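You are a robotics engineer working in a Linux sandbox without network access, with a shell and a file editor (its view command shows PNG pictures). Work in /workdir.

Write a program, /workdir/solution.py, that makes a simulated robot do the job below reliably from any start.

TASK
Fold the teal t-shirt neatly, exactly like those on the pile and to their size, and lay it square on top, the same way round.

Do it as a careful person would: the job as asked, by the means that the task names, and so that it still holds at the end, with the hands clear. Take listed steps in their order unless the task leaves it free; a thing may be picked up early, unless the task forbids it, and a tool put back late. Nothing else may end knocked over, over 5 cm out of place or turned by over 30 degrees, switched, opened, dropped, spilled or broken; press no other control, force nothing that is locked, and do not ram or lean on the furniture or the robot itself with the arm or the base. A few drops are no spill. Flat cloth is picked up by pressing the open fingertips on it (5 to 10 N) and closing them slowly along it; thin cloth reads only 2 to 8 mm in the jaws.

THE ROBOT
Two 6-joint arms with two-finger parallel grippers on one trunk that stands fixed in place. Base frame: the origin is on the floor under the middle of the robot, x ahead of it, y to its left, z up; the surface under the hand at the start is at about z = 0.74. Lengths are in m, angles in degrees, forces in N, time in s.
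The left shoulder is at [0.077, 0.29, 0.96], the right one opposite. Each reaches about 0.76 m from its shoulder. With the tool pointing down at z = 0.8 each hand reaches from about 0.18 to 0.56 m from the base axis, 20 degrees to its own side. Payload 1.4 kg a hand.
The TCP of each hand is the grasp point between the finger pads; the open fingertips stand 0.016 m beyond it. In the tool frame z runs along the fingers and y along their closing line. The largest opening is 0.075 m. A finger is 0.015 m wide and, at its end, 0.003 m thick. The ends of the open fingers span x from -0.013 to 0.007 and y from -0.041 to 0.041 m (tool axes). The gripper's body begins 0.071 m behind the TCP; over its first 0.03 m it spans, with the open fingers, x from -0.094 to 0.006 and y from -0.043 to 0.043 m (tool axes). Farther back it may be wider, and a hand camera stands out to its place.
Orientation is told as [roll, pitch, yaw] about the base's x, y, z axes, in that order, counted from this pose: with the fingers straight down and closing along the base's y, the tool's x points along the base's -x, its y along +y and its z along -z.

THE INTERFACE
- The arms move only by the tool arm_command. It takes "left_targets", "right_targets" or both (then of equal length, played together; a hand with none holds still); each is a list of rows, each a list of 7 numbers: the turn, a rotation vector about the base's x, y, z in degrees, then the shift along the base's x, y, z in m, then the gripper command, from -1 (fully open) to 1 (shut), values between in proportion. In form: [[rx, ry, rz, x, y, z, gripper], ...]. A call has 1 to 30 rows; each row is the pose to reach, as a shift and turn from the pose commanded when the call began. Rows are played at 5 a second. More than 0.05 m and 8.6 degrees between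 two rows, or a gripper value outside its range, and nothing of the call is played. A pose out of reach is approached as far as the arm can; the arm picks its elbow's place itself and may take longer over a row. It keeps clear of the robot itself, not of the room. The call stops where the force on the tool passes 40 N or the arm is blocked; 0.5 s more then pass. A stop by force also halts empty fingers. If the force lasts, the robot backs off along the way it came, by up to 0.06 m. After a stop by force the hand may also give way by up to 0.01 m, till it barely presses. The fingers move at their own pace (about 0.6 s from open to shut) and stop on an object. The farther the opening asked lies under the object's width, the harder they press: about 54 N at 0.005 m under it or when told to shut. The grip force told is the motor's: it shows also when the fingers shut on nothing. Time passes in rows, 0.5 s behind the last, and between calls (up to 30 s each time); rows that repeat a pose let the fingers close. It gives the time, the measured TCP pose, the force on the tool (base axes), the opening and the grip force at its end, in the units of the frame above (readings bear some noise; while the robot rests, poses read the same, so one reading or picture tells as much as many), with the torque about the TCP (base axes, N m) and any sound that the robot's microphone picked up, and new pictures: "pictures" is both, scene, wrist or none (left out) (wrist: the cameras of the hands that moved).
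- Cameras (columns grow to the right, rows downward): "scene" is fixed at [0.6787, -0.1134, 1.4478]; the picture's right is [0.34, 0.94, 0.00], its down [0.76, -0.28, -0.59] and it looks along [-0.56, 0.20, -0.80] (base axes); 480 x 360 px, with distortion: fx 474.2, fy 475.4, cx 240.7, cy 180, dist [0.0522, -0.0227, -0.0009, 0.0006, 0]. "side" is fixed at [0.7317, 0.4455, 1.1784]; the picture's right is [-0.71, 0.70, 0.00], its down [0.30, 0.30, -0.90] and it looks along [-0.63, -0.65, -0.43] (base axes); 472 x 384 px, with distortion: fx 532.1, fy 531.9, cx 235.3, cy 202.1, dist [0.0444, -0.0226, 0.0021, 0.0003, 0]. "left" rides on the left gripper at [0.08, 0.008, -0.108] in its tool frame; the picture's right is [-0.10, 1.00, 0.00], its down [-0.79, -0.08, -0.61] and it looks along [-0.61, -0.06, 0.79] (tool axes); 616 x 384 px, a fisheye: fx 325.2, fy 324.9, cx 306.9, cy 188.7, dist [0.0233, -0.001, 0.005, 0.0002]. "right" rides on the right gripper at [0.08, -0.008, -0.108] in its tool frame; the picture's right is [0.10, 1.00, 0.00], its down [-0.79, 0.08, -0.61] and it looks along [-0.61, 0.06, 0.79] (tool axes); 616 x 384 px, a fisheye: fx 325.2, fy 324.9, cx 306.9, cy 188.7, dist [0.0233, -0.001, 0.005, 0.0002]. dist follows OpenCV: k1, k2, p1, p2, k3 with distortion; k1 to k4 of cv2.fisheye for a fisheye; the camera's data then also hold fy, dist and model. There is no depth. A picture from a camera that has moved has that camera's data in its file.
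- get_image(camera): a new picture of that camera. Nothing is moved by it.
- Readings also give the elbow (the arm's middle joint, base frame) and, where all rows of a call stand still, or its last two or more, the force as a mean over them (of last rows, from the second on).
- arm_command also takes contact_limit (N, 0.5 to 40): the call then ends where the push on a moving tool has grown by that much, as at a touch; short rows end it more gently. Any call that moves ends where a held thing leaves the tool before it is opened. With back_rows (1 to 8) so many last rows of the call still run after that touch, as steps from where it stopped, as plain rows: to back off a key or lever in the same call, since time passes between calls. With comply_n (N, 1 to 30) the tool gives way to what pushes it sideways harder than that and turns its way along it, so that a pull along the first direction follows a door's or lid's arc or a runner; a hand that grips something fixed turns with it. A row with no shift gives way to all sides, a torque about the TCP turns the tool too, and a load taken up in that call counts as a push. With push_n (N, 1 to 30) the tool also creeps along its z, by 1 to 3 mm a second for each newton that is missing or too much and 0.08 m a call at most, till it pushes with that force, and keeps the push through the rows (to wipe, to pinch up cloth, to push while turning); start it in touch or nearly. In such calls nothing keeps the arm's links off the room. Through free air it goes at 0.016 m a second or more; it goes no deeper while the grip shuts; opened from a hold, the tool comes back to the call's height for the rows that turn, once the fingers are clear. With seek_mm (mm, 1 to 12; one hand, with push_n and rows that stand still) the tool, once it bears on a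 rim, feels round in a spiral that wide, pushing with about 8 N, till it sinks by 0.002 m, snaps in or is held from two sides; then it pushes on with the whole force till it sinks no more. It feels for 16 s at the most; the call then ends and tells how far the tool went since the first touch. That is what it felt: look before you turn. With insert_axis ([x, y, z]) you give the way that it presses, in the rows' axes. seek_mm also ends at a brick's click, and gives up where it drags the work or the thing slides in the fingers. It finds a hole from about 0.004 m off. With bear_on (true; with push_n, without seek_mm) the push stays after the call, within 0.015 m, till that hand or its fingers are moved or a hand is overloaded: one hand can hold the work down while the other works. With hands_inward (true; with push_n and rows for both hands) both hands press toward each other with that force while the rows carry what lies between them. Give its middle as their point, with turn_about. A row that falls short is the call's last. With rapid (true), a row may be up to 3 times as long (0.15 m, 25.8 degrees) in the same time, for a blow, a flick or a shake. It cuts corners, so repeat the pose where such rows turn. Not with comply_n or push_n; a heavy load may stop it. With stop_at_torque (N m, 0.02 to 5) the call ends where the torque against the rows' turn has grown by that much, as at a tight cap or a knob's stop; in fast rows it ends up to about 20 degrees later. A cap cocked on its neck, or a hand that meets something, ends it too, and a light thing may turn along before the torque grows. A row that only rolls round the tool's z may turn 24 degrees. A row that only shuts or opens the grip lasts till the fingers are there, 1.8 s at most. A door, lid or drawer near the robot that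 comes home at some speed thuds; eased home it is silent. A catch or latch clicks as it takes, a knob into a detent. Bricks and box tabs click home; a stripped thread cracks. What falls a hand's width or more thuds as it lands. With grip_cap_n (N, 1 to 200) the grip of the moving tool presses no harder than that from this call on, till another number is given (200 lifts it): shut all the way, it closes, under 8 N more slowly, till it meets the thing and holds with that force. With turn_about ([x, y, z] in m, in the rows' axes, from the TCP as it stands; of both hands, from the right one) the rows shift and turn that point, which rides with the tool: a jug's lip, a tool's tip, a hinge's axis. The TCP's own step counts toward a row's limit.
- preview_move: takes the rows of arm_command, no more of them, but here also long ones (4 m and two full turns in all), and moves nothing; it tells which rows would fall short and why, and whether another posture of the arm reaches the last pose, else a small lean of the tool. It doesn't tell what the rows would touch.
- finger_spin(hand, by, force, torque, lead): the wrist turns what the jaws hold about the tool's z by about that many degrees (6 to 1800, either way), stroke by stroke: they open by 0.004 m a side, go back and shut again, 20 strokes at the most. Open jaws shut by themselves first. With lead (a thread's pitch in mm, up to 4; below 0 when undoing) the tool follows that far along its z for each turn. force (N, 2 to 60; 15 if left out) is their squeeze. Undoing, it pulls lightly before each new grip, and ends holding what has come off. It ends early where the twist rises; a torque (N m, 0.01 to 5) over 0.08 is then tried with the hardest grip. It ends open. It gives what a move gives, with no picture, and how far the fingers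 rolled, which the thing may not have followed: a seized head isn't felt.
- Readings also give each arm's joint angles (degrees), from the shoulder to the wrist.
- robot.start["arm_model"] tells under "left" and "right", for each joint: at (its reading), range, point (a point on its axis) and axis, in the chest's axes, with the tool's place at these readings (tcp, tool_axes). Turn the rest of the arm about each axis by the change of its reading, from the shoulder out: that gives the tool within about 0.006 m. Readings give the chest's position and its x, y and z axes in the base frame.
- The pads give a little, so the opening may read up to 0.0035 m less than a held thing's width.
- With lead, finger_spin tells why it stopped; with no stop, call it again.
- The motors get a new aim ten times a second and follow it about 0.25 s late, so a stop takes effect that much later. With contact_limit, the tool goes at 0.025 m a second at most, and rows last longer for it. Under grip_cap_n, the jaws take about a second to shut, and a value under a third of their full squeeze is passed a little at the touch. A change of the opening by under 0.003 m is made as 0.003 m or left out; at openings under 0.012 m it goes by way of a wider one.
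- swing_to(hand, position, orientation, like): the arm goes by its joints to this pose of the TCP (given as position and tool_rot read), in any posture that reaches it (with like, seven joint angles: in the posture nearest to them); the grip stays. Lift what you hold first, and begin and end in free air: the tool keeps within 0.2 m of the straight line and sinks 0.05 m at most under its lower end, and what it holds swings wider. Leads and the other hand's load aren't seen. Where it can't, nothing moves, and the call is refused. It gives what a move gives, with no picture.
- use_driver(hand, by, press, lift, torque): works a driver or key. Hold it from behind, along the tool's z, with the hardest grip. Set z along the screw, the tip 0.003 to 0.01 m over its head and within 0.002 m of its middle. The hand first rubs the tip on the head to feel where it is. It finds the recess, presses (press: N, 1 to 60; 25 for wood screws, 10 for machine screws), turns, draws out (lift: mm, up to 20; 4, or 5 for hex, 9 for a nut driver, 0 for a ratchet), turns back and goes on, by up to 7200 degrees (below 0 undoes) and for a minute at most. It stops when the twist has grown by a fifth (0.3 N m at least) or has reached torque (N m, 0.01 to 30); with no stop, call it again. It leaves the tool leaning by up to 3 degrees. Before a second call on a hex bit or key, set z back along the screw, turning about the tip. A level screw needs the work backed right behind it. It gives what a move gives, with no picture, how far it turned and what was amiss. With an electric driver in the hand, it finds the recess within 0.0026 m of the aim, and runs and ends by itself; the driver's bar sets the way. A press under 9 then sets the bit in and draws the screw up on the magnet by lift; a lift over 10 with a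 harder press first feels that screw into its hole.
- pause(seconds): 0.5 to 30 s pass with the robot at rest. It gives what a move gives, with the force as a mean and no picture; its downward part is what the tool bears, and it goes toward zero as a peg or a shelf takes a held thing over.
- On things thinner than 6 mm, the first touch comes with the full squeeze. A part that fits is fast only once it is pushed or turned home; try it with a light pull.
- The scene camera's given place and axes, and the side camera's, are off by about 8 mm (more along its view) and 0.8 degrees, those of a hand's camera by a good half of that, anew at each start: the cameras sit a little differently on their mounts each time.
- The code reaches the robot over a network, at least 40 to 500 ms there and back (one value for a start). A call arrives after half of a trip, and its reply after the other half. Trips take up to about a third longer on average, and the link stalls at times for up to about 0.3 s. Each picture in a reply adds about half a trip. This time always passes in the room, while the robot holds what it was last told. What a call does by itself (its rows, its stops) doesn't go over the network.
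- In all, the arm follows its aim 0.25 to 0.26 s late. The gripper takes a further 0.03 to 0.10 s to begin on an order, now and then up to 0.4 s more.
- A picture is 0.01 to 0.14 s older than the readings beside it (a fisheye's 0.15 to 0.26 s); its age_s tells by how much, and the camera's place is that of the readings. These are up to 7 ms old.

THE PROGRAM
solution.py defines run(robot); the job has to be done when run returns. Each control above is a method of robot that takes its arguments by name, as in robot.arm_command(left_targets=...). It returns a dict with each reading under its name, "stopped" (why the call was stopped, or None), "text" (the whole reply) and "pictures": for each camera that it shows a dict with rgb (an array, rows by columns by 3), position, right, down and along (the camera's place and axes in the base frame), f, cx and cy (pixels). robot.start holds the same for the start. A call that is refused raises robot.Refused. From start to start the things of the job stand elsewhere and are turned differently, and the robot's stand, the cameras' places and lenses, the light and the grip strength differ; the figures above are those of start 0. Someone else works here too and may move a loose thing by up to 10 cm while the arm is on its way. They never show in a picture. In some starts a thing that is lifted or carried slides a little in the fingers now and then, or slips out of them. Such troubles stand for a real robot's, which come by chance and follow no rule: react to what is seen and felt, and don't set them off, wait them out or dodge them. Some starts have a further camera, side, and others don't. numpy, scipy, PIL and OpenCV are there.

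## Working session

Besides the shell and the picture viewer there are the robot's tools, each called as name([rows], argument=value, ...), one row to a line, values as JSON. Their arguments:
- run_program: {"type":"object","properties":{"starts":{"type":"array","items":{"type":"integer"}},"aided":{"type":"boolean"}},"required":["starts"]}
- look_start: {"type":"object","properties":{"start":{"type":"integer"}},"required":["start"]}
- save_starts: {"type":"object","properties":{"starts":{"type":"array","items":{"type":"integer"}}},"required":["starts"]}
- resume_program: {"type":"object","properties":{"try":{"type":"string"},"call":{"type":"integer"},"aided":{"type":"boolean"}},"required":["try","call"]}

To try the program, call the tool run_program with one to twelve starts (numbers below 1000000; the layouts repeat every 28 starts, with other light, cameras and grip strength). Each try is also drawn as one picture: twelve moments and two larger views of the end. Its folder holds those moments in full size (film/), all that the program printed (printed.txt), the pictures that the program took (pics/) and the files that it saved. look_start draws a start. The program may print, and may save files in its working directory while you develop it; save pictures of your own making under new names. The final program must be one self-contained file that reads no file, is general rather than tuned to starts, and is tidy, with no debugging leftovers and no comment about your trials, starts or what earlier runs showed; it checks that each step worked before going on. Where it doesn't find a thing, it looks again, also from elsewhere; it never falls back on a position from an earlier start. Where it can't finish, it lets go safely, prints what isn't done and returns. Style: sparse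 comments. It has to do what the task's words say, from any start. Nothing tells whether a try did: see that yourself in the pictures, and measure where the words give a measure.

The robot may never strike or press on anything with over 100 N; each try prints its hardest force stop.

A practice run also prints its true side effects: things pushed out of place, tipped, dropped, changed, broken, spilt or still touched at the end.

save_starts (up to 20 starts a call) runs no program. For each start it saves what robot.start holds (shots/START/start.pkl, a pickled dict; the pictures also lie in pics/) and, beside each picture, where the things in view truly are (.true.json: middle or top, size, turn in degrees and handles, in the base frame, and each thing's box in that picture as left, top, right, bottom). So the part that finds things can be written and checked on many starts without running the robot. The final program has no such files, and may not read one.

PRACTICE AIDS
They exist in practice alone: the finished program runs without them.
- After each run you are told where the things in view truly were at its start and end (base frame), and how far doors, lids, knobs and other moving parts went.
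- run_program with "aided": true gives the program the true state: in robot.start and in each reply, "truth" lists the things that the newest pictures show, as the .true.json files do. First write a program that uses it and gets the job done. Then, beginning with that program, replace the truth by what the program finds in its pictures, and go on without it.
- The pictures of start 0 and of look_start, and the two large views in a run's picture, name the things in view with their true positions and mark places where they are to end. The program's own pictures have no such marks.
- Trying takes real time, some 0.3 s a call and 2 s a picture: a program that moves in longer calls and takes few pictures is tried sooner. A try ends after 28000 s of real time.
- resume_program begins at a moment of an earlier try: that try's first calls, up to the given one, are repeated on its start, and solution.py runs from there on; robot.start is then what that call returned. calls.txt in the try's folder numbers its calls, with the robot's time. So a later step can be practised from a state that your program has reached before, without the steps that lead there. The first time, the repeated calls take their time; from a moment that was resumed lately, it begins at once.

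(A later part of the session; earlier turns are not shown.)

```bash
cd /workdir/dev; cat job.py
```

```text
# ---------------------------------------------------------------- making room

CUFF = np.array([0.325, 0.218])  # where the inner finger presses to pinch a sleeve
HAND_ROOM = box(0.40, 0.52)
NEAREST_PINCH = 0.27  # nearer than this the hands meet the robot's own stand


def strain(robot, table, pile, places, angle, slack=0.0):
    """How far the arms must stretch to fold a shirt with its hem at each place; infinite without room for it."""
    def at(points):
        return places[:, None] + Frame(0, 0, angle).world(points)

    border = np.vstack([np.linspace(a, b, 12) for a, b in zip(HAND_ROOM, np.roll(HAND_ROOM, -1, 0))])
    beside = np.abs(pile.frame.local(at(border)) - [pile.size[0] / 2, 0]) - pile.size / 2
    room = ((np.linalg.norm(np.maximum(beside, 0), axis=2).min(1) > 0.03 - slack)
            & (table.depth(at(PATTERN)).min(1) > 0.025 - slack)
            & (at([[0.04, 0.075], [0.04, -0.075]])[..., 0].min(1) > NEAREST_PINCH + 0.012 - slack))
    cost = 0.01 * angle ** 2
    for hand, side in SIDE.items():
        spots = at(np.array([CUFF, [CUFF[0], -0.02], [0.37, 0.075]]) * [1, side])
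        cost = cost + (np.maximum(np.linalg.norm(spots - robot.arms[hand].points[0, :2], axis=2) - 0.47, 0) ** 2).sum(1)
    return np.where(room, cost, np.inf)


def best_place(robot, table, pile, shirt):
    """A frame with room to fold in, within easy reach and not far from the shirt."""
    places = Frame(0, 0, 0).grid(np.arange(0.2, 0.42, 0.005), np.arange(-0.25, 0.25, 0.01), 0)[..., :2].reshape(-1, 2)
    best = np.inf, None
    for angle in np.radians(np.arange(-20, 21, 2)):
        way = places + Frame(0, 0, angle).world([0.22, 0]) - shirt.frame.world([0.22, 0])
        costs = (strain(robot, table, pile, places, angle) + 0.12 * np.linalg.norm(way, axis=1)
                 + 0.04 * abs(wrap(angle - shirt.frame.angle)))
        if costs.min() < best[0]:
            best = costs.min(), Frame(*places[costs.argmin()], angle)
    if best[1] is None:
        raise Unfinished("there is no room to fold the shirt")
    return best


def touching(robot, hand, frame, u, v, yaw=0, least=0):
    """A pose with both fingertips on the cloth that leans no more than it takes to get there; None if out of reach."""
    poses = (Aim(frame.at(u, v, TABLE + 0.001 + 0.005 * np.sin(np.radians(lean))), frame.tool(yaw, lean))
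             for lean in range(least, 43, 3))
    return next((aim for aim in poses if robot.reaches(hand, aim)), None)


def each(aims, shift=0.0, rows=1, **changes):
    return {**{hand: aim.but(shift, **changes) for hand, aim in aims.items()}, "rows": rows}


def hovering(robot, aims):
    return {hand: robot.near(hand, aim.but(0.07 * UP)) for hand, aim in aims.items()}


def approach(robot, shirt, aims):
    """Brings the hands over their aims; False if the shirt is no longer under them."""
    return robot.travel(hovering(robot, aims)) and shirt.still_there(robot.views(*aims))


def handholds(robot, shirt, goal):
    """Spots for the left and right hand from which the shirt is drawn to the goal with the least cloth pushed ahead."""
    cloth = Frame(0, 0, 0).grid(np.arange(0.01, 0.44, 0.02), np.arange(-0.25, 0.26, 0.02), 0)
    cloth = cloth[covered(cloth, shirt.shape)][:, :2]
    way = shirt.frame.local(goal.world(cloth)) - cloth
    way /= np.linalg.norm(way, axis=1)[:, None] + 1e-9
    friction = np.r_[way.mean(0), (cloth[:, 0] * way[:, 1] - cloth[:, 1] * way[:, 0]).mean()]

    def pushed(pair):
        (a, b), (c, d) = pair
        pulls = (np.linalg.pinv([[1, 0, 1, 0], [0, 1, 0, 1], [-b, a, -d, c]]) @ friction).reshape(2, 2)
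        sizes = np.linalg.norm(pulls, axis=1) + 1e-9
        ahead = pair + np.arange(0, 0.5, 0.01)[:, None, None] * pulls / sizes[:, None]
        return sizes @ (covered(ahead, shirt.shape).sum(0) + 5)

    @functools.cache
    def poses(hand, u, v):
        return [f.at(u, v)[0] > NEAREST_PINCH and touching(robot, hand, f, u, v) for f in (shirt.frame, goal)]

    pairs = [np.array([[a, 0.11], [b, -0.11]]) for a, b in itertools.product((0.04, 0.08, 0.14, 0.22, 0.29, 0.36), repeat=2)]
    for pair in sorted(pairs, key=pushed):
        start, end = (dict(zip(HANDS, aims)) for aims in zip(*(poses(hand, *spot) for hand, spot in zip(HANDS, pair))))
        if all([*start.values(), *end.values()]):
            return pair, start, end
    raise Unfinished("the shirt lies out of reach")


def slide(robot, shirt, goal):
    """Presses the shirt with both open hands and slides it to a frame; False if it was no longer under them."""
    spots, start, end = handholds(robot, shirt, goal)
    note("slide", spots.ravel(), (shirt.frame.local(goal.origin) * 1e3).round(), np.degrees(goal.angle - shirt.frame.angle).round())  # dev
    apart = (spots - spots.mean(0)) / np.linalg.norm(spots[0] - spots[1])
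    taut = {hand: end[hand].but(goal.axes[:, :2] @ (0.008 * out)) for hand, out in zip(HANDS, apart)}
    if not approach(robot, shirt, start):
        return False
    robot.move(each(start, 0.007 * UP, 2), each(start, rows=2, press=5), {},
               each(taut, rows=int(shirt.frame.gap(goal, spots) / 0.015) + 2, press=5), {})
    now = {hand: robot.aims[hand].but(press=0) for hand in HANDS}
    robot.move(each(now, 0.005 * UP, 2), each(now, 0.08 * UP))
    return True


# ---------------------------------------------------------------- folding

def pinch(robot, shirt, aims, outward, span, force=6):
    """Presses one finger of each hand on its aim and draws the other up to it from outward; False if any holds nothing."""
    wide = {hand: aim.but(outward[hand] * span / 2, opening=span) for hand, aim in aims.items()}
    shut = {hand: aim.but(outward[hand] * 0.002, opening=0) for hand, aim in aims.items()}
    if not approach(robot, shirt, wide):
        return False
    done = robot.move(each(wide, 0.006 * UP, 3), each(wide, rows=2, press=force), {}, each(shut, rows=4, press=force), {"rows": 2})
    if done and all(robot.holds(hand) for hand in aims):
        return True
    robot.move(each(wide, rows=3), each(wide, 0.08 * UP))
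    return False


def swing(robot, starts, ends, height, rows, fullness):
    """Carries the pinches over in an arc."""
    legs = []
    for t in np.linspace(0, 1, rows + 1)[1:]:
        k = (t + (1 - np.cos(t * np.pi)) / 2) / 2
        legs.append({})
        for hand, start in starts.items():
            aim = start.toward(ends[hand], k).but(opening=0)
            rise = (ends[hand].tip[2] - start.tip[2]) * (min(1, 3.5 * t) - k)
            legs[-1][hand] = aim.but(UP * (rise + height * abs(np.sin(t * np.pi)) ** fullness))
    return robot.move(*legs, pace=0.048)


def let_go(robot, onward, sweep, opening, lift=0.08):
    """Opens the pinches and strokes their tufts flat with the trailing finger."""
    aims = {hand: robot.aims[hand].but(opening=opening, press=0) for hand in onward}
    for shift, up, rows in ((opening / 2 - 0.002, 0, 2), (sweep, 0, 3), (sweep - 0.01, lift, 3)):
        yield {**{hand: aim.but(onward[hand] * shift + up * UP) for hand, aim in aims.items()}, "rows": rows}


def fold_side(robot, shirt, pile, hand):
    """Takes a sleeve by its cuff and lays that side of the shirt over the back."""
    side, frame = SIDE[hand], shirt.frame
    outward = side * frame.axes[:, 1]
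    start = touching(robot, hand, frame, CUFF[0], side * CUFF[1])
    if start is None:
        raise Unfinished(f"the {hand} hand cannot reach the sleeve")
    crease, (slant, height) = pile.width / 2 + 0.007, (0.006, 0.018) if shirt.stage == "flat" else (0.009, 0.032)
    end = start.but(tip=frame.at(CUFF[0] + slant, side * (2 * crease - CUFF[1]), TABLE + height))
    for sweep in (0.045, 0.03, 0.01):
        farthest = robot.stretched(hand, end.but(-outward * sweep))
        if farthest:
            break
    else:
        raise Unfinished(f"the {hand} hand cannot reach across the shirt")
    note("side", hand, sweep, farthest.axes[2, 2].round(2))  # dev
    if pinch(robot, shirt, {hand: start}, {hand: outward}, 0.044):
        swing(robot, {hand: start}, {hand: end.but(axes=farthest.axes)}, 0.035, 10, 0.6)
        robot.move(*let_go(robot, {hand: -outward}, sweep, 0.02))


def fold_hem(robot, shirt, pile):
    """Takes the hem in both hands and lays it on the shoulders."""
    frame, (hem, low, high, _) = shirt.frame, shirt.sizes
    onward, bite = frame.axes[:, 0], 0.04
    crease = NECK - pile.length - 0.005
    starts, ends = {}, {}
    for hand, side in SIDE.items():
        starts[hand] = touching(robot, hand, frame, hem + bite, side * (low - 0.018), -90 * side, 33)
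        if starts[hand] is None:
            raise Unfinished(f"the {hand} hand cannot reach the hem")
        ends[hand] = starts[hand].but(tip=frame.at(2 * crease - hem - bite - 0.036, side * (high - 0.02), TABLE + 0.027))
        tilts = (ends[hand].tilted(-frame.axes[:, 1], tilt) for tilt in range(0, 50, 3))
        ends[hand] = next((aim for aim in tilts if robot.reaches(hand, aim.but(0.04 * onward))), None)
        if ends[hand] is None:
            raise Unfinished(f"the {hand} hand cannot reach the shoulders")
    if pinch(robot, shirt, starts, dict.fromkeys(HANDS, -onward), bite + 0.014, 5):
        swing(robot, starts, ends, 0.12, 14, 0.7)
        robot.move(*let_go(robot, dict.fromkeys(HANDS, onward), 0.04, 0.03))
        return Shirt("packet", frame, (crease, low, high, 0))
    return shirt


# ---------------------------------------------------------------- onto the pile

# Ways of the held edge: distance toward the collar, height and the tool's tilt.
FLIP_LIFT = ((.04, .03, 10), (.01, .13, 5))
FLIP_DRAPE = ((.24, .235, 5), (.23, .19, 10), (.19, .12, 20), (.13, .06, 20), (.07, .035, 20), (.025, .02, 15))
CARRY_LIFT = ((.04, .03, 35), (.05, .10, 60), (.07, .2, 65), (.09, .29, 65))
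CARRY_DRAPE = ((.28, .24, 60), (.265, .19, 60), (.205, .11, 55), (.13, .06, 45), (.07, .035, 40), (.025, .02, 35))
CARRY_LEAVE = ((.01, .02, 35), (-.015, .02, 35), (-.005, .12, 25))
NEAREST_TIP = 0.2


def shove_path(robot, shirt, hand, goal):
    """Poses of the open hand on the packet's middle on its way to a goal; None if out of reach."""
    way, spin = goal.middle - shirt.middle, goal.frame.angle - shirt.frame.angle
    frames = [shirt.placed(shirt.middle + t * way, shirt.frame.angle + t * spin).frame for t in np.linspace(0, 1, 7)]
    best = np.inf, None
    for yaw in range(-180, 180, 15):
        ends = [touching(robot, hand, frame, shirt.centre, 0, yaw) for frame in frames[::6]]
        path = [None] if None in ends else [touching(robot, hand, frame, shirt.centre, 0, yaw) for frame in frames]
        if None not in path:
            rolls = np.array([robot.arms[hand].solve(aim.tcp, aim.axes)[0][5] for aim in path])
            if np.abs(np.diff(rolls)).max() < 1.5:
                best = min(best, (max(aim.axes[2, 2] for aim in path) + 0.1 * np.abs(rolls).max(), path), key=lambda pair: pair[0])
    return best[1]


def shove(robot, shirt, hand, goal):
    """Presses the packet with one open hand and slides and turns it toward a goal; gives it as it should then lie."""
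    spin = wrap(goal.frame.angle - shirt.frame.angle)
    spins = sorted((spin, spin - 2 * np.pi * np.sign(spin)), key=abs)[:1 + (abs(spin) > 2.5)]
    easy = np.array([0.37, 0.01 * SIDE[hand], TABLE])
    halts = [(goal.middle, angle) for angle in spins] + [(easy, angle) for angle in spins + [spin / 2, 0]]
    for middle, angle in halts:
        goal = shirt.placed(middle, shirt.frame.angle + angle)
        path = shove_path(robot, shirt, hand, goal)
        if path:
            break
    else:
        raise Unfinished("the folded shirt lies out of reach")
    note("shove", (middle * 1e3).round(), np.degrees(angle).round(), [int(np.degrees(np.arccos(min(1, -a.axes[2, 2])))) for a in path])  # dev
    path = [aim.but(0.008 * UP, press=3) for aim in path]
    if not approach(robot, shirt, {hand: path[0].but(press=0)}):
        return shirt
    robot.move({hand: path[0].but(0.02 * UP, press=0), "rows": 2}, {hand: path[0], "rows": 3}, {},
               *[{hand: aim} for aim in path[1:]], {}, pace=0.02)
    now = robot.aims[hand].but(press=0)
    robot.move({hand: now.but(0.01 * UP), "rows": 2}, {hand: robot.near(hand, now.but(0.09 * UP))})
    return goal


def take_edge(robot, shirt, frames, yaws, span, least, slant):
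    """Grips the packet's edge at frames that point into it; False if a hand holds nothing."""
    behind, wide, shut = {}, {}, {}
    for hand, frame in frames.items():
        onward, across = frame.axes[:, 0], frame.axes[:, 1]
        for tilt, lean in itertools.product(range(slant, -1, -5), range(least, 43, 3)):
            closing = turn(-np.radians(tilt) * across) @ onward
            bite = 0.85 * span * closing @ onward
            tool = Aim(frame.at(0, 0, CLOTH + 0.005 * np.sin(np.radians(lean))), frame.tool(yaws[hand], lean)).tilted(-across, tilt)
            if robot.reaches(hand, tool) and robot.reaches(hand, tool.but(onward * bite)):
                break
        else:
            raise Unfinished("the folded shirt lies out of reach")
        wide[hand], shut[hand] = tool.but(closing * span / 2 - 0.003 * onward, opening=span), tool.but(onward * bite, opening=0)
        behind[hand] = wide[hand].but(-0.012 * onward)
        note("pick", hand, tilt, lean)  # dev
    if not approach(robot, shirt, behind):
        return False
    done = robot.move(each(behind, 0.008 * UP, 3), each(behind, rows=2, press=3), each(wide, rows=2, press=3), {},
                      each(shut, rows=5, press=3), {"rows": 2})
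    if done and all(robot.holds(hand) for hand in frames):
        return True
    robot.move(each(wide, rows=3), each(behind, 0.1 * UP))
    return False


def trailing(robot, hand, frame, yaw, lean, u, z, wanted, floor=TABLE, spare=0.0):
    """A pose over a frame's axis that the hand reaches, tilted along that axis as near to the wanted angle as can be."""
    choices = sorted(itertools.product(range(-60, 71, 5), range(-40, 41, 5), (0, 0.01, 0.02, 0.03)),
                     key=lambda c: abs(c[0] - wanted) + 2 * abs(c[1]) + 2000 * c[2])
    back = spare * (UP / 2 - frame.axes[:, 0])
    for tilt, more, rise in choices:
        aim = Aim(frame.at(u, 0, z + rise), frame.tool(yaw, lean + more), 0).tilted(-frame.axes[:, 1], tilt)
        if all(pose.clears_stand and robot.reaches(hand, pose, floor) for pose in (aim, aim.but(back))):
            return aim
    raise Unfinished(f"the {hand} hand cannot reach {frame.at(u, 0, z).round(2)}")


def convey(robot, hands, *legs, pace=0.04):
    """Moves with the cloth in hand; where that fails it puts the cloth down and gives False."""
    if robot.move(*legs, pace=pace) and all(robot.holds(hand) for hand in hands):
        return True
    robot.release()
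    return False


def turn_over(robot, shirt, goal):
    """Lifts the packet by its far, folded edge with both hands and lays it on its other face."""
    crease, inset = shirt.sizes[0], shirt.sizes[1] - 0.03
    frames = {hand: shirt.frame.moved(crease, -side * inset) for hand, side in SIDE.items()}
    ends = {hand: goal.frame.moved(crease, side * inset) for hand, side in SIDE.items()}
    legs = [{hand: trailing(robot, hand, frames[hand], 90 * side, 33, u, TABLE + z, tilt) for hand, side in SIDE.items()}
            for u, z, tilt in FLIP_LIFT]
    legs += [{hand: trailing(robot, hand, ends[hand], -90 * side, 33, u, TABLE + z, tilt, spare=0.04 * (u < 0.05))
              for hand, side in SIDE.items()} for u, z, tilt in FLIP_DRAPE]
    if not (take_edge(robot, shirt, frames, {hand: 90 * side for hand, side in SIDE.items()}, 0.06, 33, 10)
            and convey(robot, HANDS, *legs)):
        return shirt
    robot.move(*let_go(robot, dict.fromkeys(HANDS, -goal.frame.axes[:, 0]), 0.035, 0.035))
    return goal


def drift(robot, shirt, frame, watcher):
    """How far aside and askew of a frame the packet has come down, as the free hand's camera shows it."""
    views = views_over(robot, frame.at(0.16, 0, TABLE + 0.02), watcher)
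    robot.fly({watcher: resting(watcher)})
    crease, pinched = shirt.sizes[0], frame.moved(-0.1, 0).world(box(0.15, 0.4))
    fit = fit_shape(rims(views, shirt.level, pinched), both_sides, frame.moved(-crease, 0), shirt.sizes,
                    (0.001, 0.004, 0.004, 0.003), shirt.level - CLOTH)
    if fit is None:
        return 0.0, 0.0
    SHOTS["reh"] = np.hstack([rect(v, frame, shirt.level + .01, -0.04, 0.27, 0.14, 0.001, [frame.local(fit[0].world(both_sides(*fit[1])))]) for v in views[:P.get("nr", 1)]])  # dev
    note("DRIFT", (frame.local(fit[0].at(crease, 0)) * 1e3).round(), np.degrees(fit[0].angle - frame.angle).round(1), (fit[1] * 1e3).round(), (np.array(shirt.sizes) * 1e3).round())  # dev
    return frame.local(fit[0].at(crease, 0))[1], fit[0].angle - frame.angle


def carry(robot, shirt, pile, hand):
    """Lifts the packet by its folded edge and drapes it onto the pile, collar first; False if it did not get there."""
    crease, collar = shirt.sizes[0], shirt.sizes[3]
    yaw = 90 if pile.frame.local(robot.arms[hand].points[0])[1] < 0 else -90
    aside = -np.sign(yaw) * 0.008  # the fingers widen to one side of their tips
    place = shirt.frame.moved(crease, 0, collar / (NECK - crease))

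    def legs(way, frame, level):
        frame = frame.moved(0, aside)
        nearest = (NEAREST_TIP - frame.origin[0]) / frame.axes[0, 0]
        return [{hand: trailing(robot, hand, frame, yaw, 0, max(u, nearest), level + z, tilt, level)} for u, z, tilt in way]

    def lay(frame, level):
        drape = legs(CARRY_DRAPE, frame, level)
        note("tilts", yaw, [int(np.degrees(np.arcsin(a[hand].axes[:, 2] @ frame.axes[:, 0])).round()) for a in drape])  # dev
        return (convey(robot, [hand], *legs(CARRY_LIFT, place, TABLE), {"rows": 2})
                and convey(robot, [hand], drape[0], {"rows": 8}, pace=0.025)
                and convey(robot, [hand], *drape[1:], pace=0.049))

    if not (take_edge(robot, shirt, {hand: place.moved(0, aside)}, {hand: yaw}, 0.074, 0, 15) and lay(place, TABLE)):
        return False
    offset, skew = np.array(drift(robot, shirt, place, "left" if hand == "right" else "right")) * 0.85
    goal = pile.frame.moved((pile.size[0] - NECK + crease) / 2 - 0.003, -offset - 0.001, -skew - 0.016)
    if not lay(goal, pile.top):
        return False
    robot.move(*[each(leg, rows=3, opening=0.035) for leg in legs(CARRY_LEAVE, goal, pile.top)])
    return True


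def pat(robot, pile, hand):
    """Presses the shirt flat on the pile with the open fingertips."""
    for u, v in itertools.product((0.77, 0.46, 0.14), (0.16, -0.16)):
        aim = robot.stretched(hand, Aim(pile.frame.at(*pile.size * [u, v], pile.top + 0.01), pile.frame.tool()))
        if aim:
            above = robot.near(hand, aim.but(0.055 * UP))
            if not robot.move({hand: above}, {hand: aim.but(0.025 * UP)}, {hand: aim.but(press=4), "rows": 4}, {"rows": 2},
                              {hand: aim.but(0.01 * UP), "rows": 3}, {hand: above}):
                robot.move({hand: above})


def check_stack(robot, pile):
    """Raises Unfinished unless the print on top lies as the pile's own did, one shirt higher."""
    views = views_over(robot, pile.middle + 0.02 * UP)
    top = level_of(views, pile.middle)
    ending(robot, pile, views)  # dev
    likeness, frame = pile.find_print(views, top)
    off = frame.gap(pile.frame, box(*pile.size))
    note("CHECK", round(likeness, 2), round(top - pile.top, 3), (pile.frame.local(frame.at(pile.size[0] / 2, 0)) * 1e3 - [pile.size[0] * 500, 0]).round(), np.degrees(frame.angle - pile.frame.angle).round(), round(off, 3))  # dev
    if top < pile.top + 0.012 or likeness < 0.45:
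        raise Unfinished("the shirt does not lie smooth on top of the pile")
    if off > 0.03:
        raise Unfinished(f"the shirt lies {off * 100:.0f} cm out of line with the pile")


def fold_and_stack(robot):
    frame, views = survey(robot)
    shirt = Shirt("flat", frame)
    pile = find_pile(robot, views, shirt.outline)
    table = Table(views, shirt.outline)
    slides, hand, side = 0, side_of(pile.middle), SIDE[side_of(pile.middle)]
    front = next((x for x in np.arange(0.24, 0.3, 0.005) if table.depth(np.array([x, 0])) > 0), 0.24)
    note("front", front)  # dev
    for _ in range(18):
        shirt = locate(robot, pile, shirt)
        note("SHIRT", shirt.stage, (shirt.middle[:2] * 1e3).round(), np.degrees(shirt.frame.angle).round(1), (np.array(shirt.sizes) * 1e3).round())  # dev
        if shirt.stage == P.get("stop"):  # dev
            return  # dev
        if shirt.stage == "flat":
            least, goal = best_place(robot, table, pile, shirt)
            if slides < 3 and strain(robot, table, pile, shirt.frame.origin[None, :2], shirt.frame.angle, 0.012)[0] > least + 0.015:
                if slide(robot, shirt, goal):
                    shirt, slides = Shirt("flat", goal), slides + 1
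            else:
                fold_side(robot, shirt, pile, "left")
        elif shirt.stage == "one side":
            fold_side(robot, shirt, pile, "right")
        elif shirt.stage == "strip":
            shirt = fold_hem(robot, shirt, pile)
        else:
            face_down = shirt.placed([front + 0.11, 0.02 * side], side * np.radians(170))
            face_up = shirt.placed([front + 0.16, 0.02 * side], -side * np.radians(32))
            goal, play = (face_up, 0.17) if shirt.turned else (face_down, 0.35)
            if abs(wrap(shirt.frame.angle - goal.frame.angle)) > play or np.linalg.norm(goal.middle - shirt.middle) > 0.05:
                shirt = shove(robot, shirt, side_of(shirt.middle), goal)
            elif not shirt.turned:
                shirt = turn_over(robot, shirt, face_up)
            else:
                pile = (measure_pile(views_over(robot, pile.middle), pile.middle, shirt.outline)
                        or find_pile(robot, [], shirt.outline))
                if carry(robot, shirt, pile, hand):
                    pat(robot, pile, hand)
                    return check_stack(robot, pile)
    raise Unfinished("too many steps had to be repeated")


def run(robot):
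    hands = Robot(robot)
    try:
        fold_and_stack(hands)
        print("The t-shirt lies folded on the pile.")
    except (Unfinished, robot.Refused) as trouble:
        print(f"The t-shirt is not folded and stacked as asked: {trouble}")
    try:
        hands.release()
        hands.travel({hand: resting(hand) for hand in HANDS})
    except (Unfinished, robot.Refused) as trouble:
        print(f"The hands are not back at rest: {trouble}")
```

View /tmp/g.png

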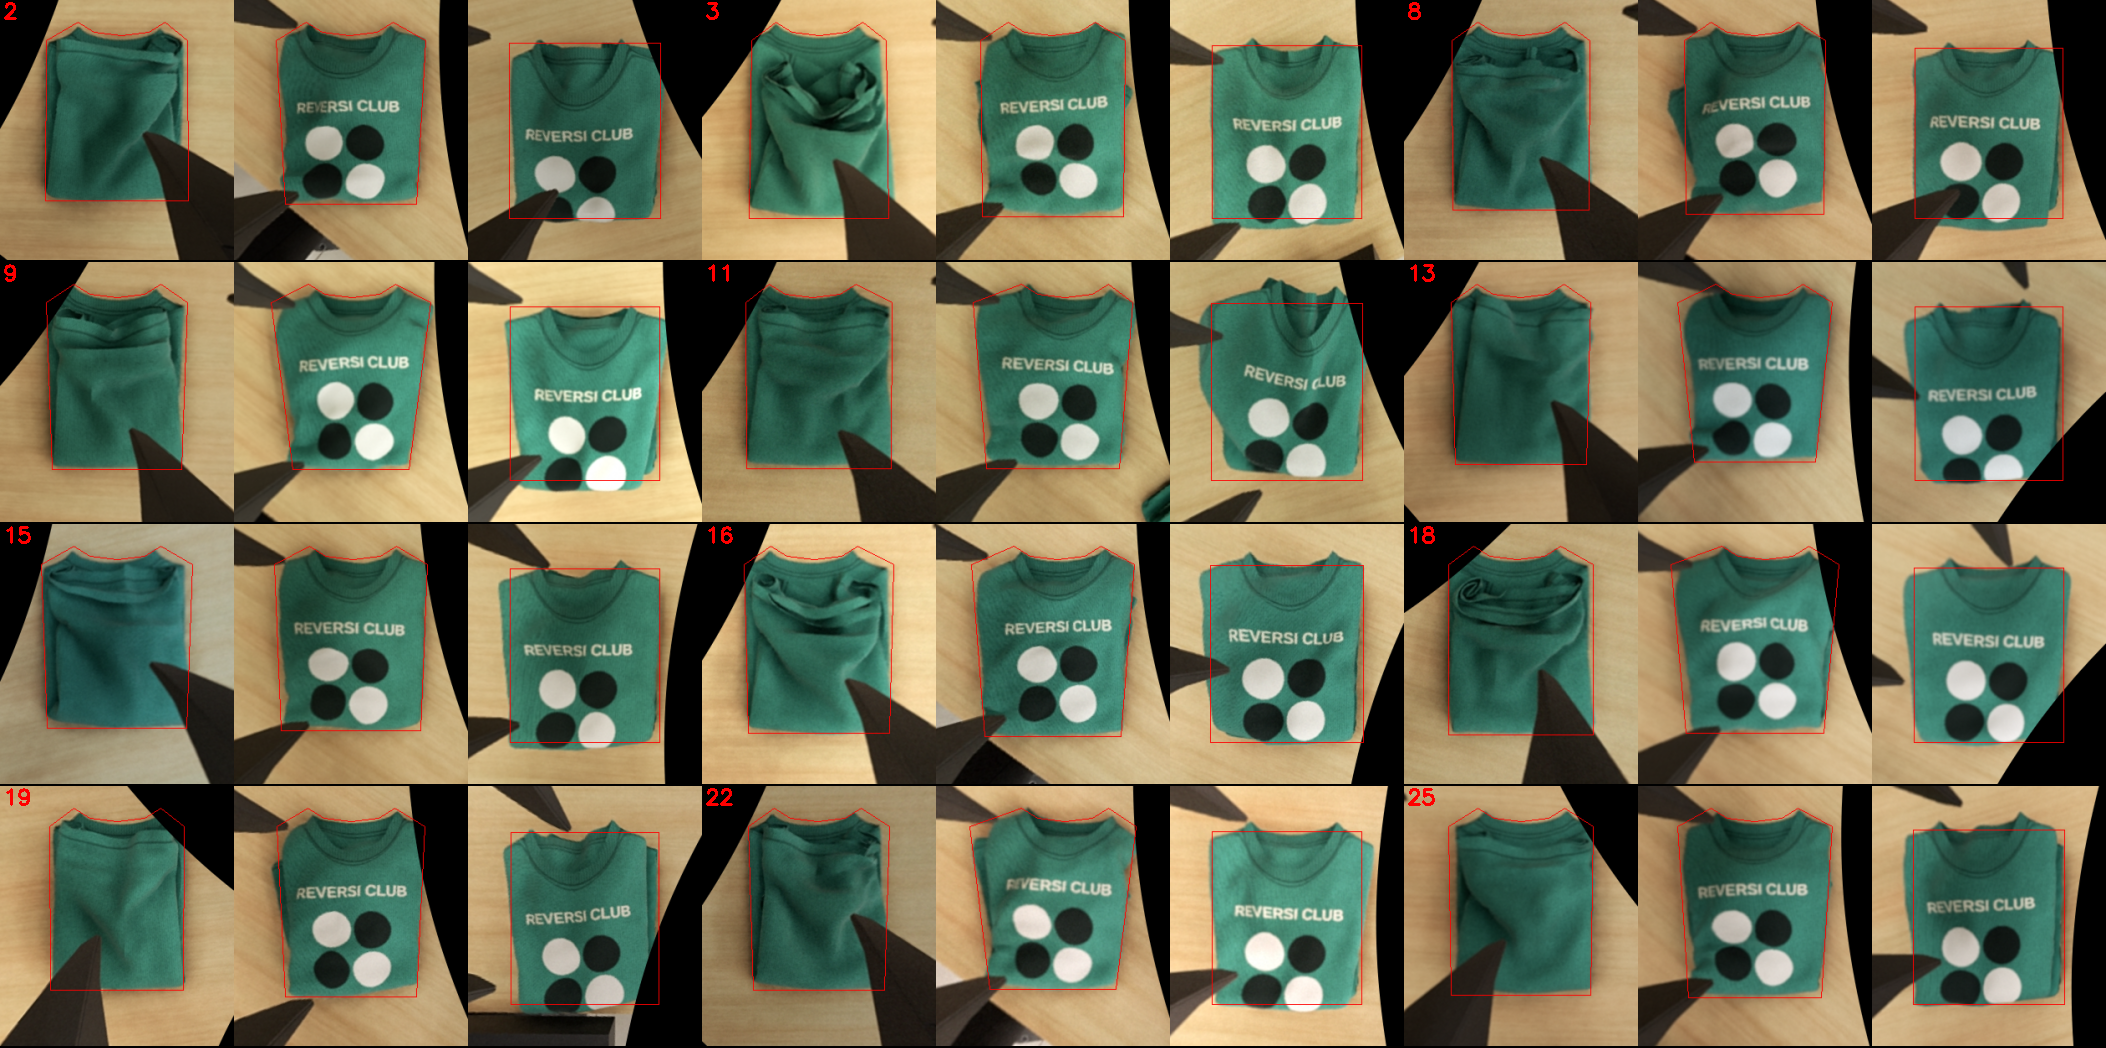

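```bash
cd /workdir/runs; ls | tail -14; cat 050_start11/trace.txt | cut -c1-200 | tail -70; ls 050_start11; grep -n "SHIRT" 050_start13/trace.txt
```

```text
049_start8
049_start9
050_start11
050_start13
050_start15
050_start16
050_start18
050_start19
050_start2
050_start22
050_start25
050_start3
050_start8
050_start9
#67 arm_command t=167.9 wall 33  | l n15 [0.399, 0.065, 0.768] F[3, 1, 3] w8.6 g14 | r n15 [0.436, -0.052, 0.768] F[3, 1, 4] w6.7 g42
#68 arm_command t=173.5 wall 85  | l n25 [0.305, -0.012, 0.784] F[-2, 1, 1] w8.3 g12 | r n25 [0.371, -0.114, 0.777] F[2, 0, -1] w6.3 g41
#69 arm_command t=175.7 wall 19  | l n8 [0.277, -0.023, 0.857] F[0, -1, -1] w35.3 g0 | r n8 [0.346, -0.133, 0.853] F[0, 0, -2] w35.3 g0
#70 arm_command t=178.0 wall 2  | l n9 [0.314, 0.299, 0.985] F[3, -1, 0] w75.1 g0
#71 arm_command t=180.4 wall 2  | r n9 [0.408, -0.038, 0.981] F[-4, -4, -1] w75.1 g0
#72 arm_command t=181.3 wall 2  | r n2 [0.408, -0.038, 0.982] F[-3, -3, -1] w75.1 g0
#73 arm_command t=186.8 wall 3  | r n24 [0.393, -0.005, 0.986] F[-2, 0, 0] w75.1 g0
#74 arm_command t=187.8 wall 2  | r n2 [0.393, -0.005, 0.986] F[0, 0, 1] w75.1 g0
> stages [('packet', 0)]
> ink 0.212
> TRUE up 0.78 [[405, 50], [409, -63], [375, 28], [383, -24], [436, -13]]
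> ink 0.212
> SHIRT packet [389. -20.] 35.1 [224.  80.  95. -14.]
#75 arm_command t=193.0 wall 3  | r n21 [0.391, -0.333, 1.002] F[4, 0, 2] w75.1 g0
#76 arm_command t=193.9 wall 1  | r n2 [0.39, -0.333, 1.002] F[3, 1, 0] w75.1 g0
#77 arm_command t=199.3 wall 5  | r n24 [0.4, -0.3, 1.008] F[3, 0, 1] w75.1 g0
#78 arm_command t=200.3 wall 2  | r n2 [0.4, -0.3, 1.008] F[0, 1, 1] w75.1 g0
> pile 0.8446817944228386 0.792 [0.2104 0.1816]
> pick right 15 0
#79 arm_command t=205.2 wall 3  | r n20 [0.358, -0.185, 0.926] F[-2, 0, 0] w75.1 g0
#80 arm_command t=209.8 wall 4  | r n20 [0.326, -0.077, 0.841] F[-1, -1, 1] w75.1 g0
#81 arm_command t=210.8 wall 3  | r n2 [0.326, -0.077, 0.842] F[-1, 0, 0] w75.1 g0
> still 0.0
#82 arm_command t=214.5 wall 26  | r n15 [0.353, -0.059, 0.761] F[-3, -2, 5] w7.9 g11
> tilts 90 [60, 60, 55, 45, 40, 35]
#83 arm_command t=218.3 wall 43  | r n16 [0.374, -0.047, 1.027] F[0, 1, -3] w7.6 g10
#84 arm_command t=222.1 wall 30  | r n16 [0.536, 0.052, 0.989] F[-3, -2, -2] w7.6 g10
#85 arm_command t=224.7 wall 30  | r n10 [0.327, -0.073, 0.774] F[1, 0, -3] w7.6 g8
#86 arm_command t=228.9 wall 36  | l n18 [0.449, 0.017, 0.977] F[3, -4, 2] w75.1 g0
#87 arm_command t=229.9 wall 10  | l n2 [0.449, 0.017, 0.976] F[0, -1, 0] w75.1 g0
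#88 arm_command t=235.3 wall 53  | l n24 [0.427, -0.01, 0.97] F[3, -2, 1] w75.1 g0
#89 arm_command t=236.3 wall 10  | l n2 [0.427, -0.01, 0.97] F[3, 0, 0] w75.1 g0
#90 arm_command t=239.2 wall 29  | l n11 [0.318, 0.3, 0.991] F[4, 0, 0] w75.1 g0
> DRIFT [-1.  1.] -5.1 [224.  81.  91. -13.] [224.  80.  95. -14.]
> tilts 90 [60, 60, 55, 45, 40, 35]
#91 arm_command t=242.4 wall 31  | r n13 [0.376, -0.048, 1.027] F[0, 0, -2] w7.4 g8
#92 arm_command t=247.6 wall 48  | r n23 [0.546, -0.357, 1.039] F[-3, 0, -2] w7.4 g8
#93 arm_command t=250.3 wall 34  | r n10 [0.313, -0.298, 0.828] F[1, -2, -1] w7.4 g7
#94 arm_command t=252.7 wall 21  | r n9 [0.275, -0.294, 0.924] F[-1, -1, -2] w35.3 g0
#95 arm_command t=258.3 wall 32  | r n25 [0.457, -0.302, 0.871] F[-4, 0, -2] w75.1 g0
#96 arm_command t=261.6 wall 25  | r n14 [0.442, -0.358, 0.873] F[-2, 0, -1] w75.1 g0
#97 arm_command t=265.2 wall 28  | r n15 [0.395, -0.284, 0.872] F[-3, 0, -2] w75.1 g0
#98 arm_command t=268.6 wall 26  | r n14 [0.379, -0.339, 0.873] F[-1, 0, -2] w75.1 g0
#99 arm_command t=272.2 wall 24  | r n15 [0.33, -0.265, 0.873] F[0, 0, -1] w75.1 g0
#100 arm_command t=275.6 wall 22  | r n14 [0.315, -0.321, 0.873] F[0, 2, -2] w75.1 g0
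#101 arm_command t=278.9 wall 2  | r n14 [0.389, -0.336, 1.021] F[-4, -1, -2] w75.1 g0
#102 arm_command t=279.9 wall 2  | r n2 [0.388, -0.336, 1.021] F[-2, -1, -2] w75.1 g0
#103 arm_command t=285.4 wall 3  | r n24 [0.398, -0.301, 1.026] F[1, 1, -1] w75.1 g0
#104 arm_command t=286.4 wall 2  | r n2 [0.399, -0.301, 1.026] F[-2, 1, 0] w75.1 g0
#105 arm_command t=290.1 wall 3  | r n15 [0.308, -0.494, 1.066] F[2, -1, 0] w75.1 g0
#106 arm_command t=293.5 wall 3  | l n14 [0.409, -0.068, 0.896] F[-4, 4, 0] w75.1 g0
#107 get_image t=None wall 1 
      ! taken
> PILEF [0.28668258885918885, -0.28711776958886037] -0.3026448933726006 [0.21042327614604242, 0.1816089385907758] 0.792
> PILE err [-10. -10.] -0.3 [210. 182.] 0.792
> TRUE end top 0.845 c [12, 5] neck [106, -28] cor [[100, -97], [91, 124], [-58, 69], [-101, -81]] own [[132, 23], [100, -18], [57, 36], [104, 95]] 0.29 moved [-0. -0.]
> CHECK 0.93 0.032 [  8. -15.] -8.0 0.036
Traceback (most recent call last):
  File "solution.py", line 1274, in run
    try: experiment(raw)
         ~~~~~~~~~~^^^^^
  File "solution.py", line 1324, in experiment
    try: fold_and_stack(robot)
         ~~~~~~~~~~~~~~^^^^^^^
  File "solution.py", line 1216, in fold_and_stack
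    return check_stack(robot, pile)
  File "solution.py", line 1176, in check_stack
    raise Unfinished(f"the shirt lies {off * 100:.0f} cm out of line with the pile")
<run_path>.Unfinished: the shirt lies 4 cm out of line with the pile

calls.txt
errors.pkl
film
film.png
log.pkl
pics
printed.txt
sheet.png
solution.py
trace.txt
24:> SHIRT flat [445.   7.] -4.1 []
34:> SHIRT flat [453.   5.] -3.8 []
47:> SHIRT one side [457.  20.] -2.4 [78. 83.]
61:> SHIRT strip [457.  12.] -6.0 [ 6. 74. 86. -1.]
77:> SHIRT packet [559.  -1.] -5.5 [228.  79.  84.   0.]
93:> SHIRT packet [393. -11.] -88.2 [226.  76.  86.   3.]
108:> SHIRT packet [359. -19.] -144.0 [226.  77.  87.   1.]
123:> SHIRT packet [349. -20.] -159.6 [229.  77.  88.   2.]
142:> SHIRT packet [382. -16.] 45.8 [232.  72.  93.  -5.]
157:> SHIRT packet [387. -19.] 33.3 [230.  75.  89.  -1.]
```

```bash
cd /workdir/runs/050_start11; ls film pics | head -70; python3 -c "
from PIL import Image
im=Image.open('film.png'); print(im.size)
im=Image.open('sheet.png'); print(im.size)"
```

```text
film:
00_0s.png
01_22s.png
02_40s.png
03_57s.png
04_76s.png
05_96s.png
06_119s.png
07_143s.png
08_173s.png
09_210s.png
10_250s.png
11_294s.png

pics:
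000_left.json
000_left.png
000_right.json
000_right.png
000_scene.json
000_scene.png
000_side.json
000_side.png
002_left.json
002_left.png
002_right.json
002_right.png
004_left.json
004_left.png
004_right.json
004_right.png
007_left.json
007_left.png
007_right.json
007_right.png
010_left.json
010_left.png
010_right.json
010_right.png
012_left.json
012_left.png
012_right.json
012_right.png
015_left.json
015_left.png
015_right.json
015_right.png
019_right.json
019_right.png
022_right.json
022_right.png
025_left.json
025_left.png
025_right.json
025_right.png
028_left.json
028_left.png
028_right.json
028_right.png
035_left.json
035_left.png
035_right.json
035_right.png
039_left.json
039_left.png
046_left.json
046_left.png
046_right.json
046_right.png
050_right.json
(1280, 1000)
(702, 260)
```

View /workdir/runs/050_start11/film.png

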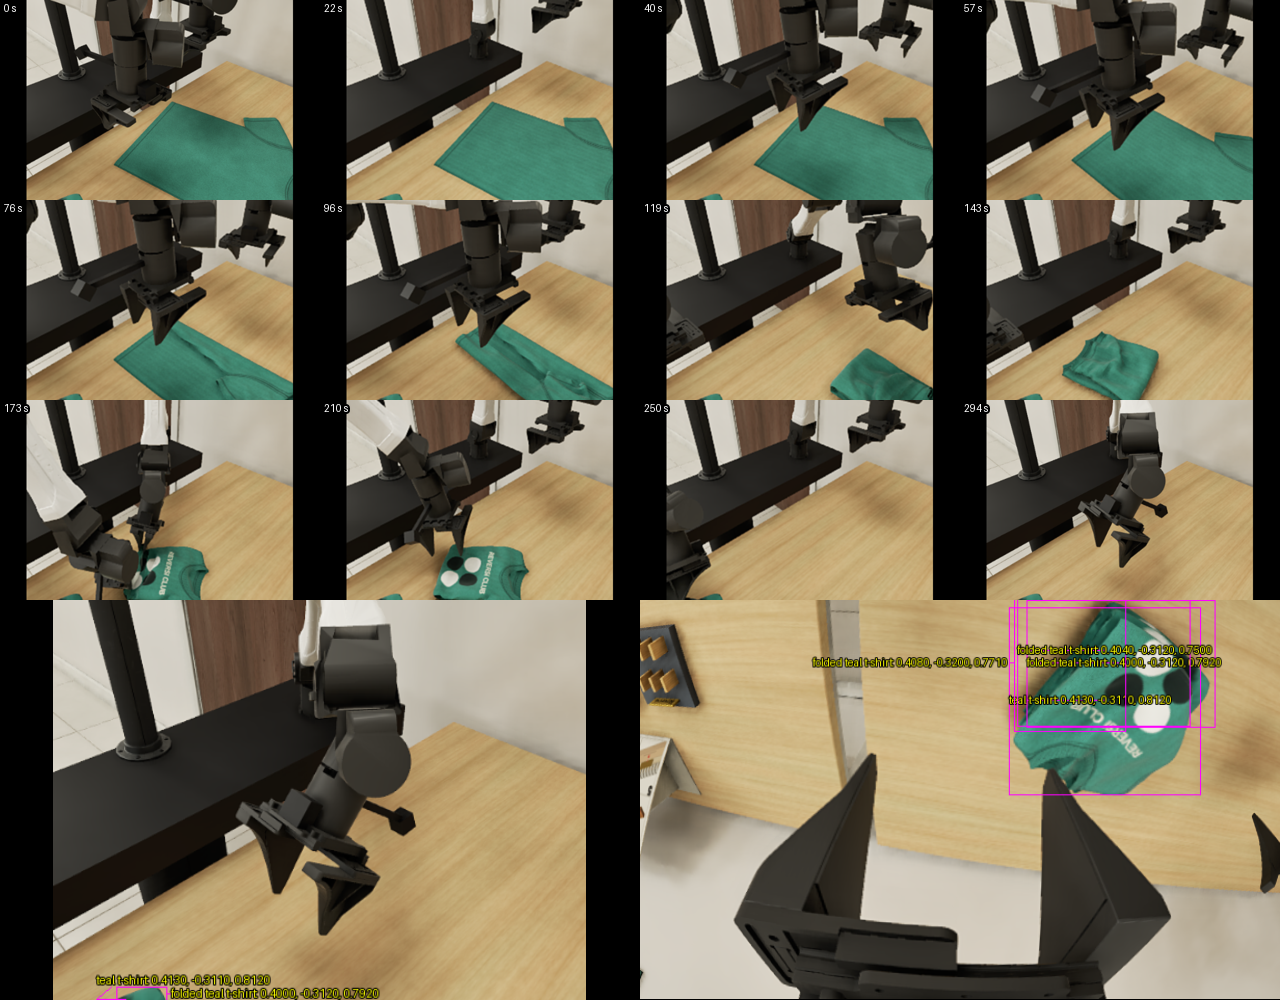

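```bash
cd /workdir/dev; cat gw.py; python3 gw.py 047 048 049 050 | sort -k6 -n | head -60; diff old/job_049.py job.py; grep -n "FOLDED" -A3 pile.py | head -40
```

```text
import pickle,glob,sys,re,os,numpy as np
src=open('/workdir/dev/wid.py').read();exec(src[src.index('def W'):src.index('for R in')]);A=[]
for R in sys.argv[1:]:
 for d in glob.glob(f'/workdir/runs/{R}_start*'):
    L=pickle.load(open(d+'/log.pkl','rb'));n=0;marks={};T=open(d+'/trace.txt').read()
    for l in T.split('\n'):
        m=re.match(r'#(\d+)',l)
        if m: n=int(m[1])
        m=re.match(r'> (TRUE (packet|up|end)|tilts)',l)
        if m and m[2]: marks[m[2]]=n
        elif m: marks.setdefault('grip',n)
    if len(marks)<4: continue
    w=[W(next((t for _,_,r in L[marks[k]::-1] for t in r.get('truth') or [] if t['name']=='teal t-shirt'))) for k in('packet','up','end')]
    s=np.array(re.findall(r'SHIRT packet \[.*?\] \S+ \[(.*?)\]',T)[-1].split(),float);ck=re.search(r'CHECK (\S+) \S+ .* (\S+) (\S+)',T);th=float(re.search(r'TRUE end top (\S+)',T)[1])*1e3-802
    A.append([L[marks['grip']][2]['right_gripper_width']*1e4,int(R),int(d.split('start')[1]),s[0],w[0][0],w[0][1],w[1][1],w[2][1],w[2][1]-w[1][1],th,float(ck[2])])
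A=np.array(sorted(A));print('grip run st crease down_f down_s up_s end_s gain th pr')
for r in A:
    if r[0]<60 or len(A)<26: print(*('%4.0f'%x for x in r))
for a,b in((0,50),(50,60),(60,70),(70,75),(75,200)):
    k=(A[:,0]>=a)&(A[:,0]<b)
    if k.any(): print(a,b,k.sum(),A[k,3:].mean(0).round(),A[k,3:].std(0).round())
grip run st crease down_f down_s up_s end_s gain th pr
60 70 6 [215. 168. 171. 180. 187.   6.  35.   0.] [ 3.  5.  5. 10.  8.  5.  2.  1.]
75 200 33 [221. 163. 171. 175. 185.  10.  34.  -1.] [ 7.  8.  7. 11. 12.  9.  3.  3.]
  50   50   18  221  165  173  195  204   10   32   -2
50 60 1 [221. 165. 173. 195. 204.  10.  32.  -2.] [0. 0. 0. 0. 0. 0. 0. 0.]
70 75 8 [223. 164. 176. 174. 182.   8.  32.   1.] [ 5.  4.  4. 10. 12.  7.  2.  3.]
146,147c146,147
<     crease, height = pile.size[1] / 2 + 0.007, 0.018 if shirt.stage == "flat" else 0.032
<     end = start.but(tip=frame.at(CUFF[0] + 0.009, side * (2 * crease - CUFF[1]), TABLE + height))
---
>     crease, (slant, height) = pile.width / 2 + 0.007, (0.006, 0.018) if shirt.stage == "flat" else (0.009, 0.032)
>     end = start.but(tip=frame.at(CUFF[0] + slant, side * (2 * crease - CUFF[1]), TABLE + height))
164c164
<     crease = NECK - pile.size[0] - 0.004
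---
>     crease = NECK - pile.length - 0.005
330c330
<     goal = pile.frame.moved((pile.size[0] - NECK + crease) / 2 - 0.003, -offset - 0.002, -skew - 0.016)
---
>     goal = pile.frame.moved((pile.size[0] - NECK + crease) / 2 - 0.003, -offset - 0.001, -skew - 0.016)
10:        self.length, self.width = (size + FOLDED) / 2  # the usual size steadies the measured one
11-        self.ink = ink_map(views, frame, size, top, -0.005)
12-        self.middle = frame.at(size[0] / 2, 0, top)
13-        self.outline = frame.world(box(*size))
--
73:    frame, score = Cover(views, top - 0.01, shirt).find(box(*FOLDED), np.arange(-90, 90, 4))
74:    fit = fit_shape(rims(views, top - 0.006), box, frame, FOLDED, (0.003, 0.003), top_only=True)
75-    note("pile", score, top, fit and fit[1])  # dev
76-    if score < 0.5 or fit is None:
77-        return None
--
90:        frame, score = Cover(views, TABLE + 0.04, shirt).find(box(*FOLDED), np.arange(-90, 90, 10))
91:        middle = frame.at(FOLDED[0] / 2, 0, TABLE + 0.06)
92-        pile = score > 0.35 and measure_pile(views_over(robot, middle), middle, shirt)
93-        if pile:
94-            return pile
```

```bash
cd /workdir/dev; sed 's/len(A)<26/len(A)<260/' gw.py > /tmp/gw2.py; python3 /tmp/gw2.py 047 048 049 050 | grep -v '\[' | sort -k8 -n; cat score.py
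```

```text
grip run st crease down_f down_s up_s end_s gain th pr
  82   49    8  234  165  179  169  161   -8   34   -2
  86   48    9  219  149  173  171  163   -7   34   -4
  74   47    2  225  154  171  155  168   14   33    2
  80   49   19  230  152  163  161  169    9   33    2
  73   50    2  226  164  172  173  171   -3   33    0
  74   48   15  227  167  181  174  171   -3   30    4
  88   47    3  216  161  161  146  171   26   36    0
  77   50   19  219  163  163  171  173    2   37    4
  76   49   22  218  166  164  165  175   10   35    0
  78   50   25  217  166  171  178  175   -4   33    0
  68   50    8  214  165  164  167  176    9   39   -2
  77   47   19  226  162  163  165  176   12   33    2
  90   47    9  231  154  161  167  176    9   36   -2
  75   48    0  213  165  170  179  177   -2   35   -2
  79   49   11  221  166  171  169  177    8   32   -2
  70   47    8  224  165  171  167  178   11   36    4
  73   49   24  224  164  180  173  178    4   33   -4
  61   47   25  213  166  172  177  179    3   34    0
  75   49   27  211  154  174  176  179    3   39   -2
  80   50    3  211  175  159  177  180    3   39    0
  68   48    3  209  173  169  170  181   11   33    0
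  79   48    8  227  165  168  166  181   15   31    2
  82   48    2  215  164  172  161  181   20   35    2
  89   47   13  236  163  169  160  181   21   33   -2
  80   49    3  229  166  168  174  182    7   32    0
  81   48   13  224  153  173  180  185    5   31    0
  89   50   13  230  153  170  172  185   13   34    2
  76   49   26  216  174  172  186  188    3   33   -2
  80   48   19  229  150  171  168  188   20   33    0
  82   49    9  220  155  162  186  189    3   31    2
  84   48   18  210  165  179  178  189   11   33   -2
  81   49    1  215  167  180  193  190   -3   32    2
  77   47    0  223  166  172  185  191    7   36    0
  67   47   18  218  165  171  188  192    5   33    2
  74   49   23  219  166  175  179  192   13   33    0
  90   50    9  222  155  171  187  192    6   31    0
  72   48   25  212  166  180  189  193    4   28    2
  67   50   16  216  176  179  196  194   -2   36    0
  86   47   22  225  165  163  168  194   26   32   -4
  78   50   15  223  174  182  174  195   21   32    0
  83   50   22  228  166  164  177  196   19   30   -4
  65   48   22  218  162  172  184  197   12   33    2
  76   48   11  215  164  181  185  199   14   40   -4
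  50   50   18  221  165  173  195  204   10   32   -2
  79   47   11  227  180  189  191  204   13   35   -6
  70   47   15  225  168  178  186  205   19   29   -2
  76   49   16  204  177  179  199  207    8   36   -6
  79   50   11  224  175  182  195  221   26   43   -8
import sys,re,glob,os,numpy as np,subprocess
Rs=sys.argv[1:] or [sorted(os.listdir("/workdir/runs"))[-1][:3]];A=[]
for R in Rs:
  for d in sorted(glob.glob(f'/workdir/runs/{R}_start*'),key=lambda d:int(d.split('start')[1])):
    T=open(d+'/trace.txt').read();m=re.search(r'TRUE end top (\S+) c (\[.*?\]) neck (\[.*?\]) cor (\[\[.*?\]\]) own (\[\[.*?\]\]) (\S+) moved (.*)',T);n=d.split('start')[1]
    ex=' '.join(sorted(set(re.findall(r'Unfinished: .*|\w+Error.*|! \w+ hand out.{0,0}|meet the [\w\' ]+|still [1-9]\d+',T))))[:90]
    if not m: print(n,ex);continue
    c=np.array(eval(m[4]),float);o=np.argsort(c[:,0]);a,b=(c[k][np.argsort(c[k][:,1])] for k in(o[:2],o[2:]));own=np.array(eval(m[5]));nk=eval(m[3])
    ax=b.mean(0)-a.mean(0);hd=np.degrees(np.arctan2(ax[1],ax[0]));dr=re.findall(r'DRIFT \[\s*\S+\s+(\S+)\s*\] (\S+)',T);ck=re.search(r'CHECK (\S+) \S+ .* (\S+) (\S+)',T)
    row=[*nk,hd,float(ck[2]),a[1,1]-a[0,1],b[1,1]-b[0,1],c[:,1].max()-94.5,-c[:,1].min()-94.5,a[:,0].min(),own[:2,0].max()-nk[0],float(m[1])*1e3-802]
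    A.append(row)
    if len(Rs)==1: print(n.rjust(4),'neck %3d %3d hd %3d pr %3d wid %3d %3d over %3d %3d fold %4d hem %3d th %2d'%tuple(np.round(row)),'dr',*[x for k in dr for x in k],'off',ck[3],'' if not re.search('[1-9]',m[7]) else m[7],ex)
A=np.array(A);F='%s neck %5.1f %4.1f hd %4.1f pr %4.1f wid %3d %3d over %3d %3d fold %4d hem %3d th %2d'
print(F%('mean',*A.mean(0)));print(F%('sd  ',*A.std(0)))
```

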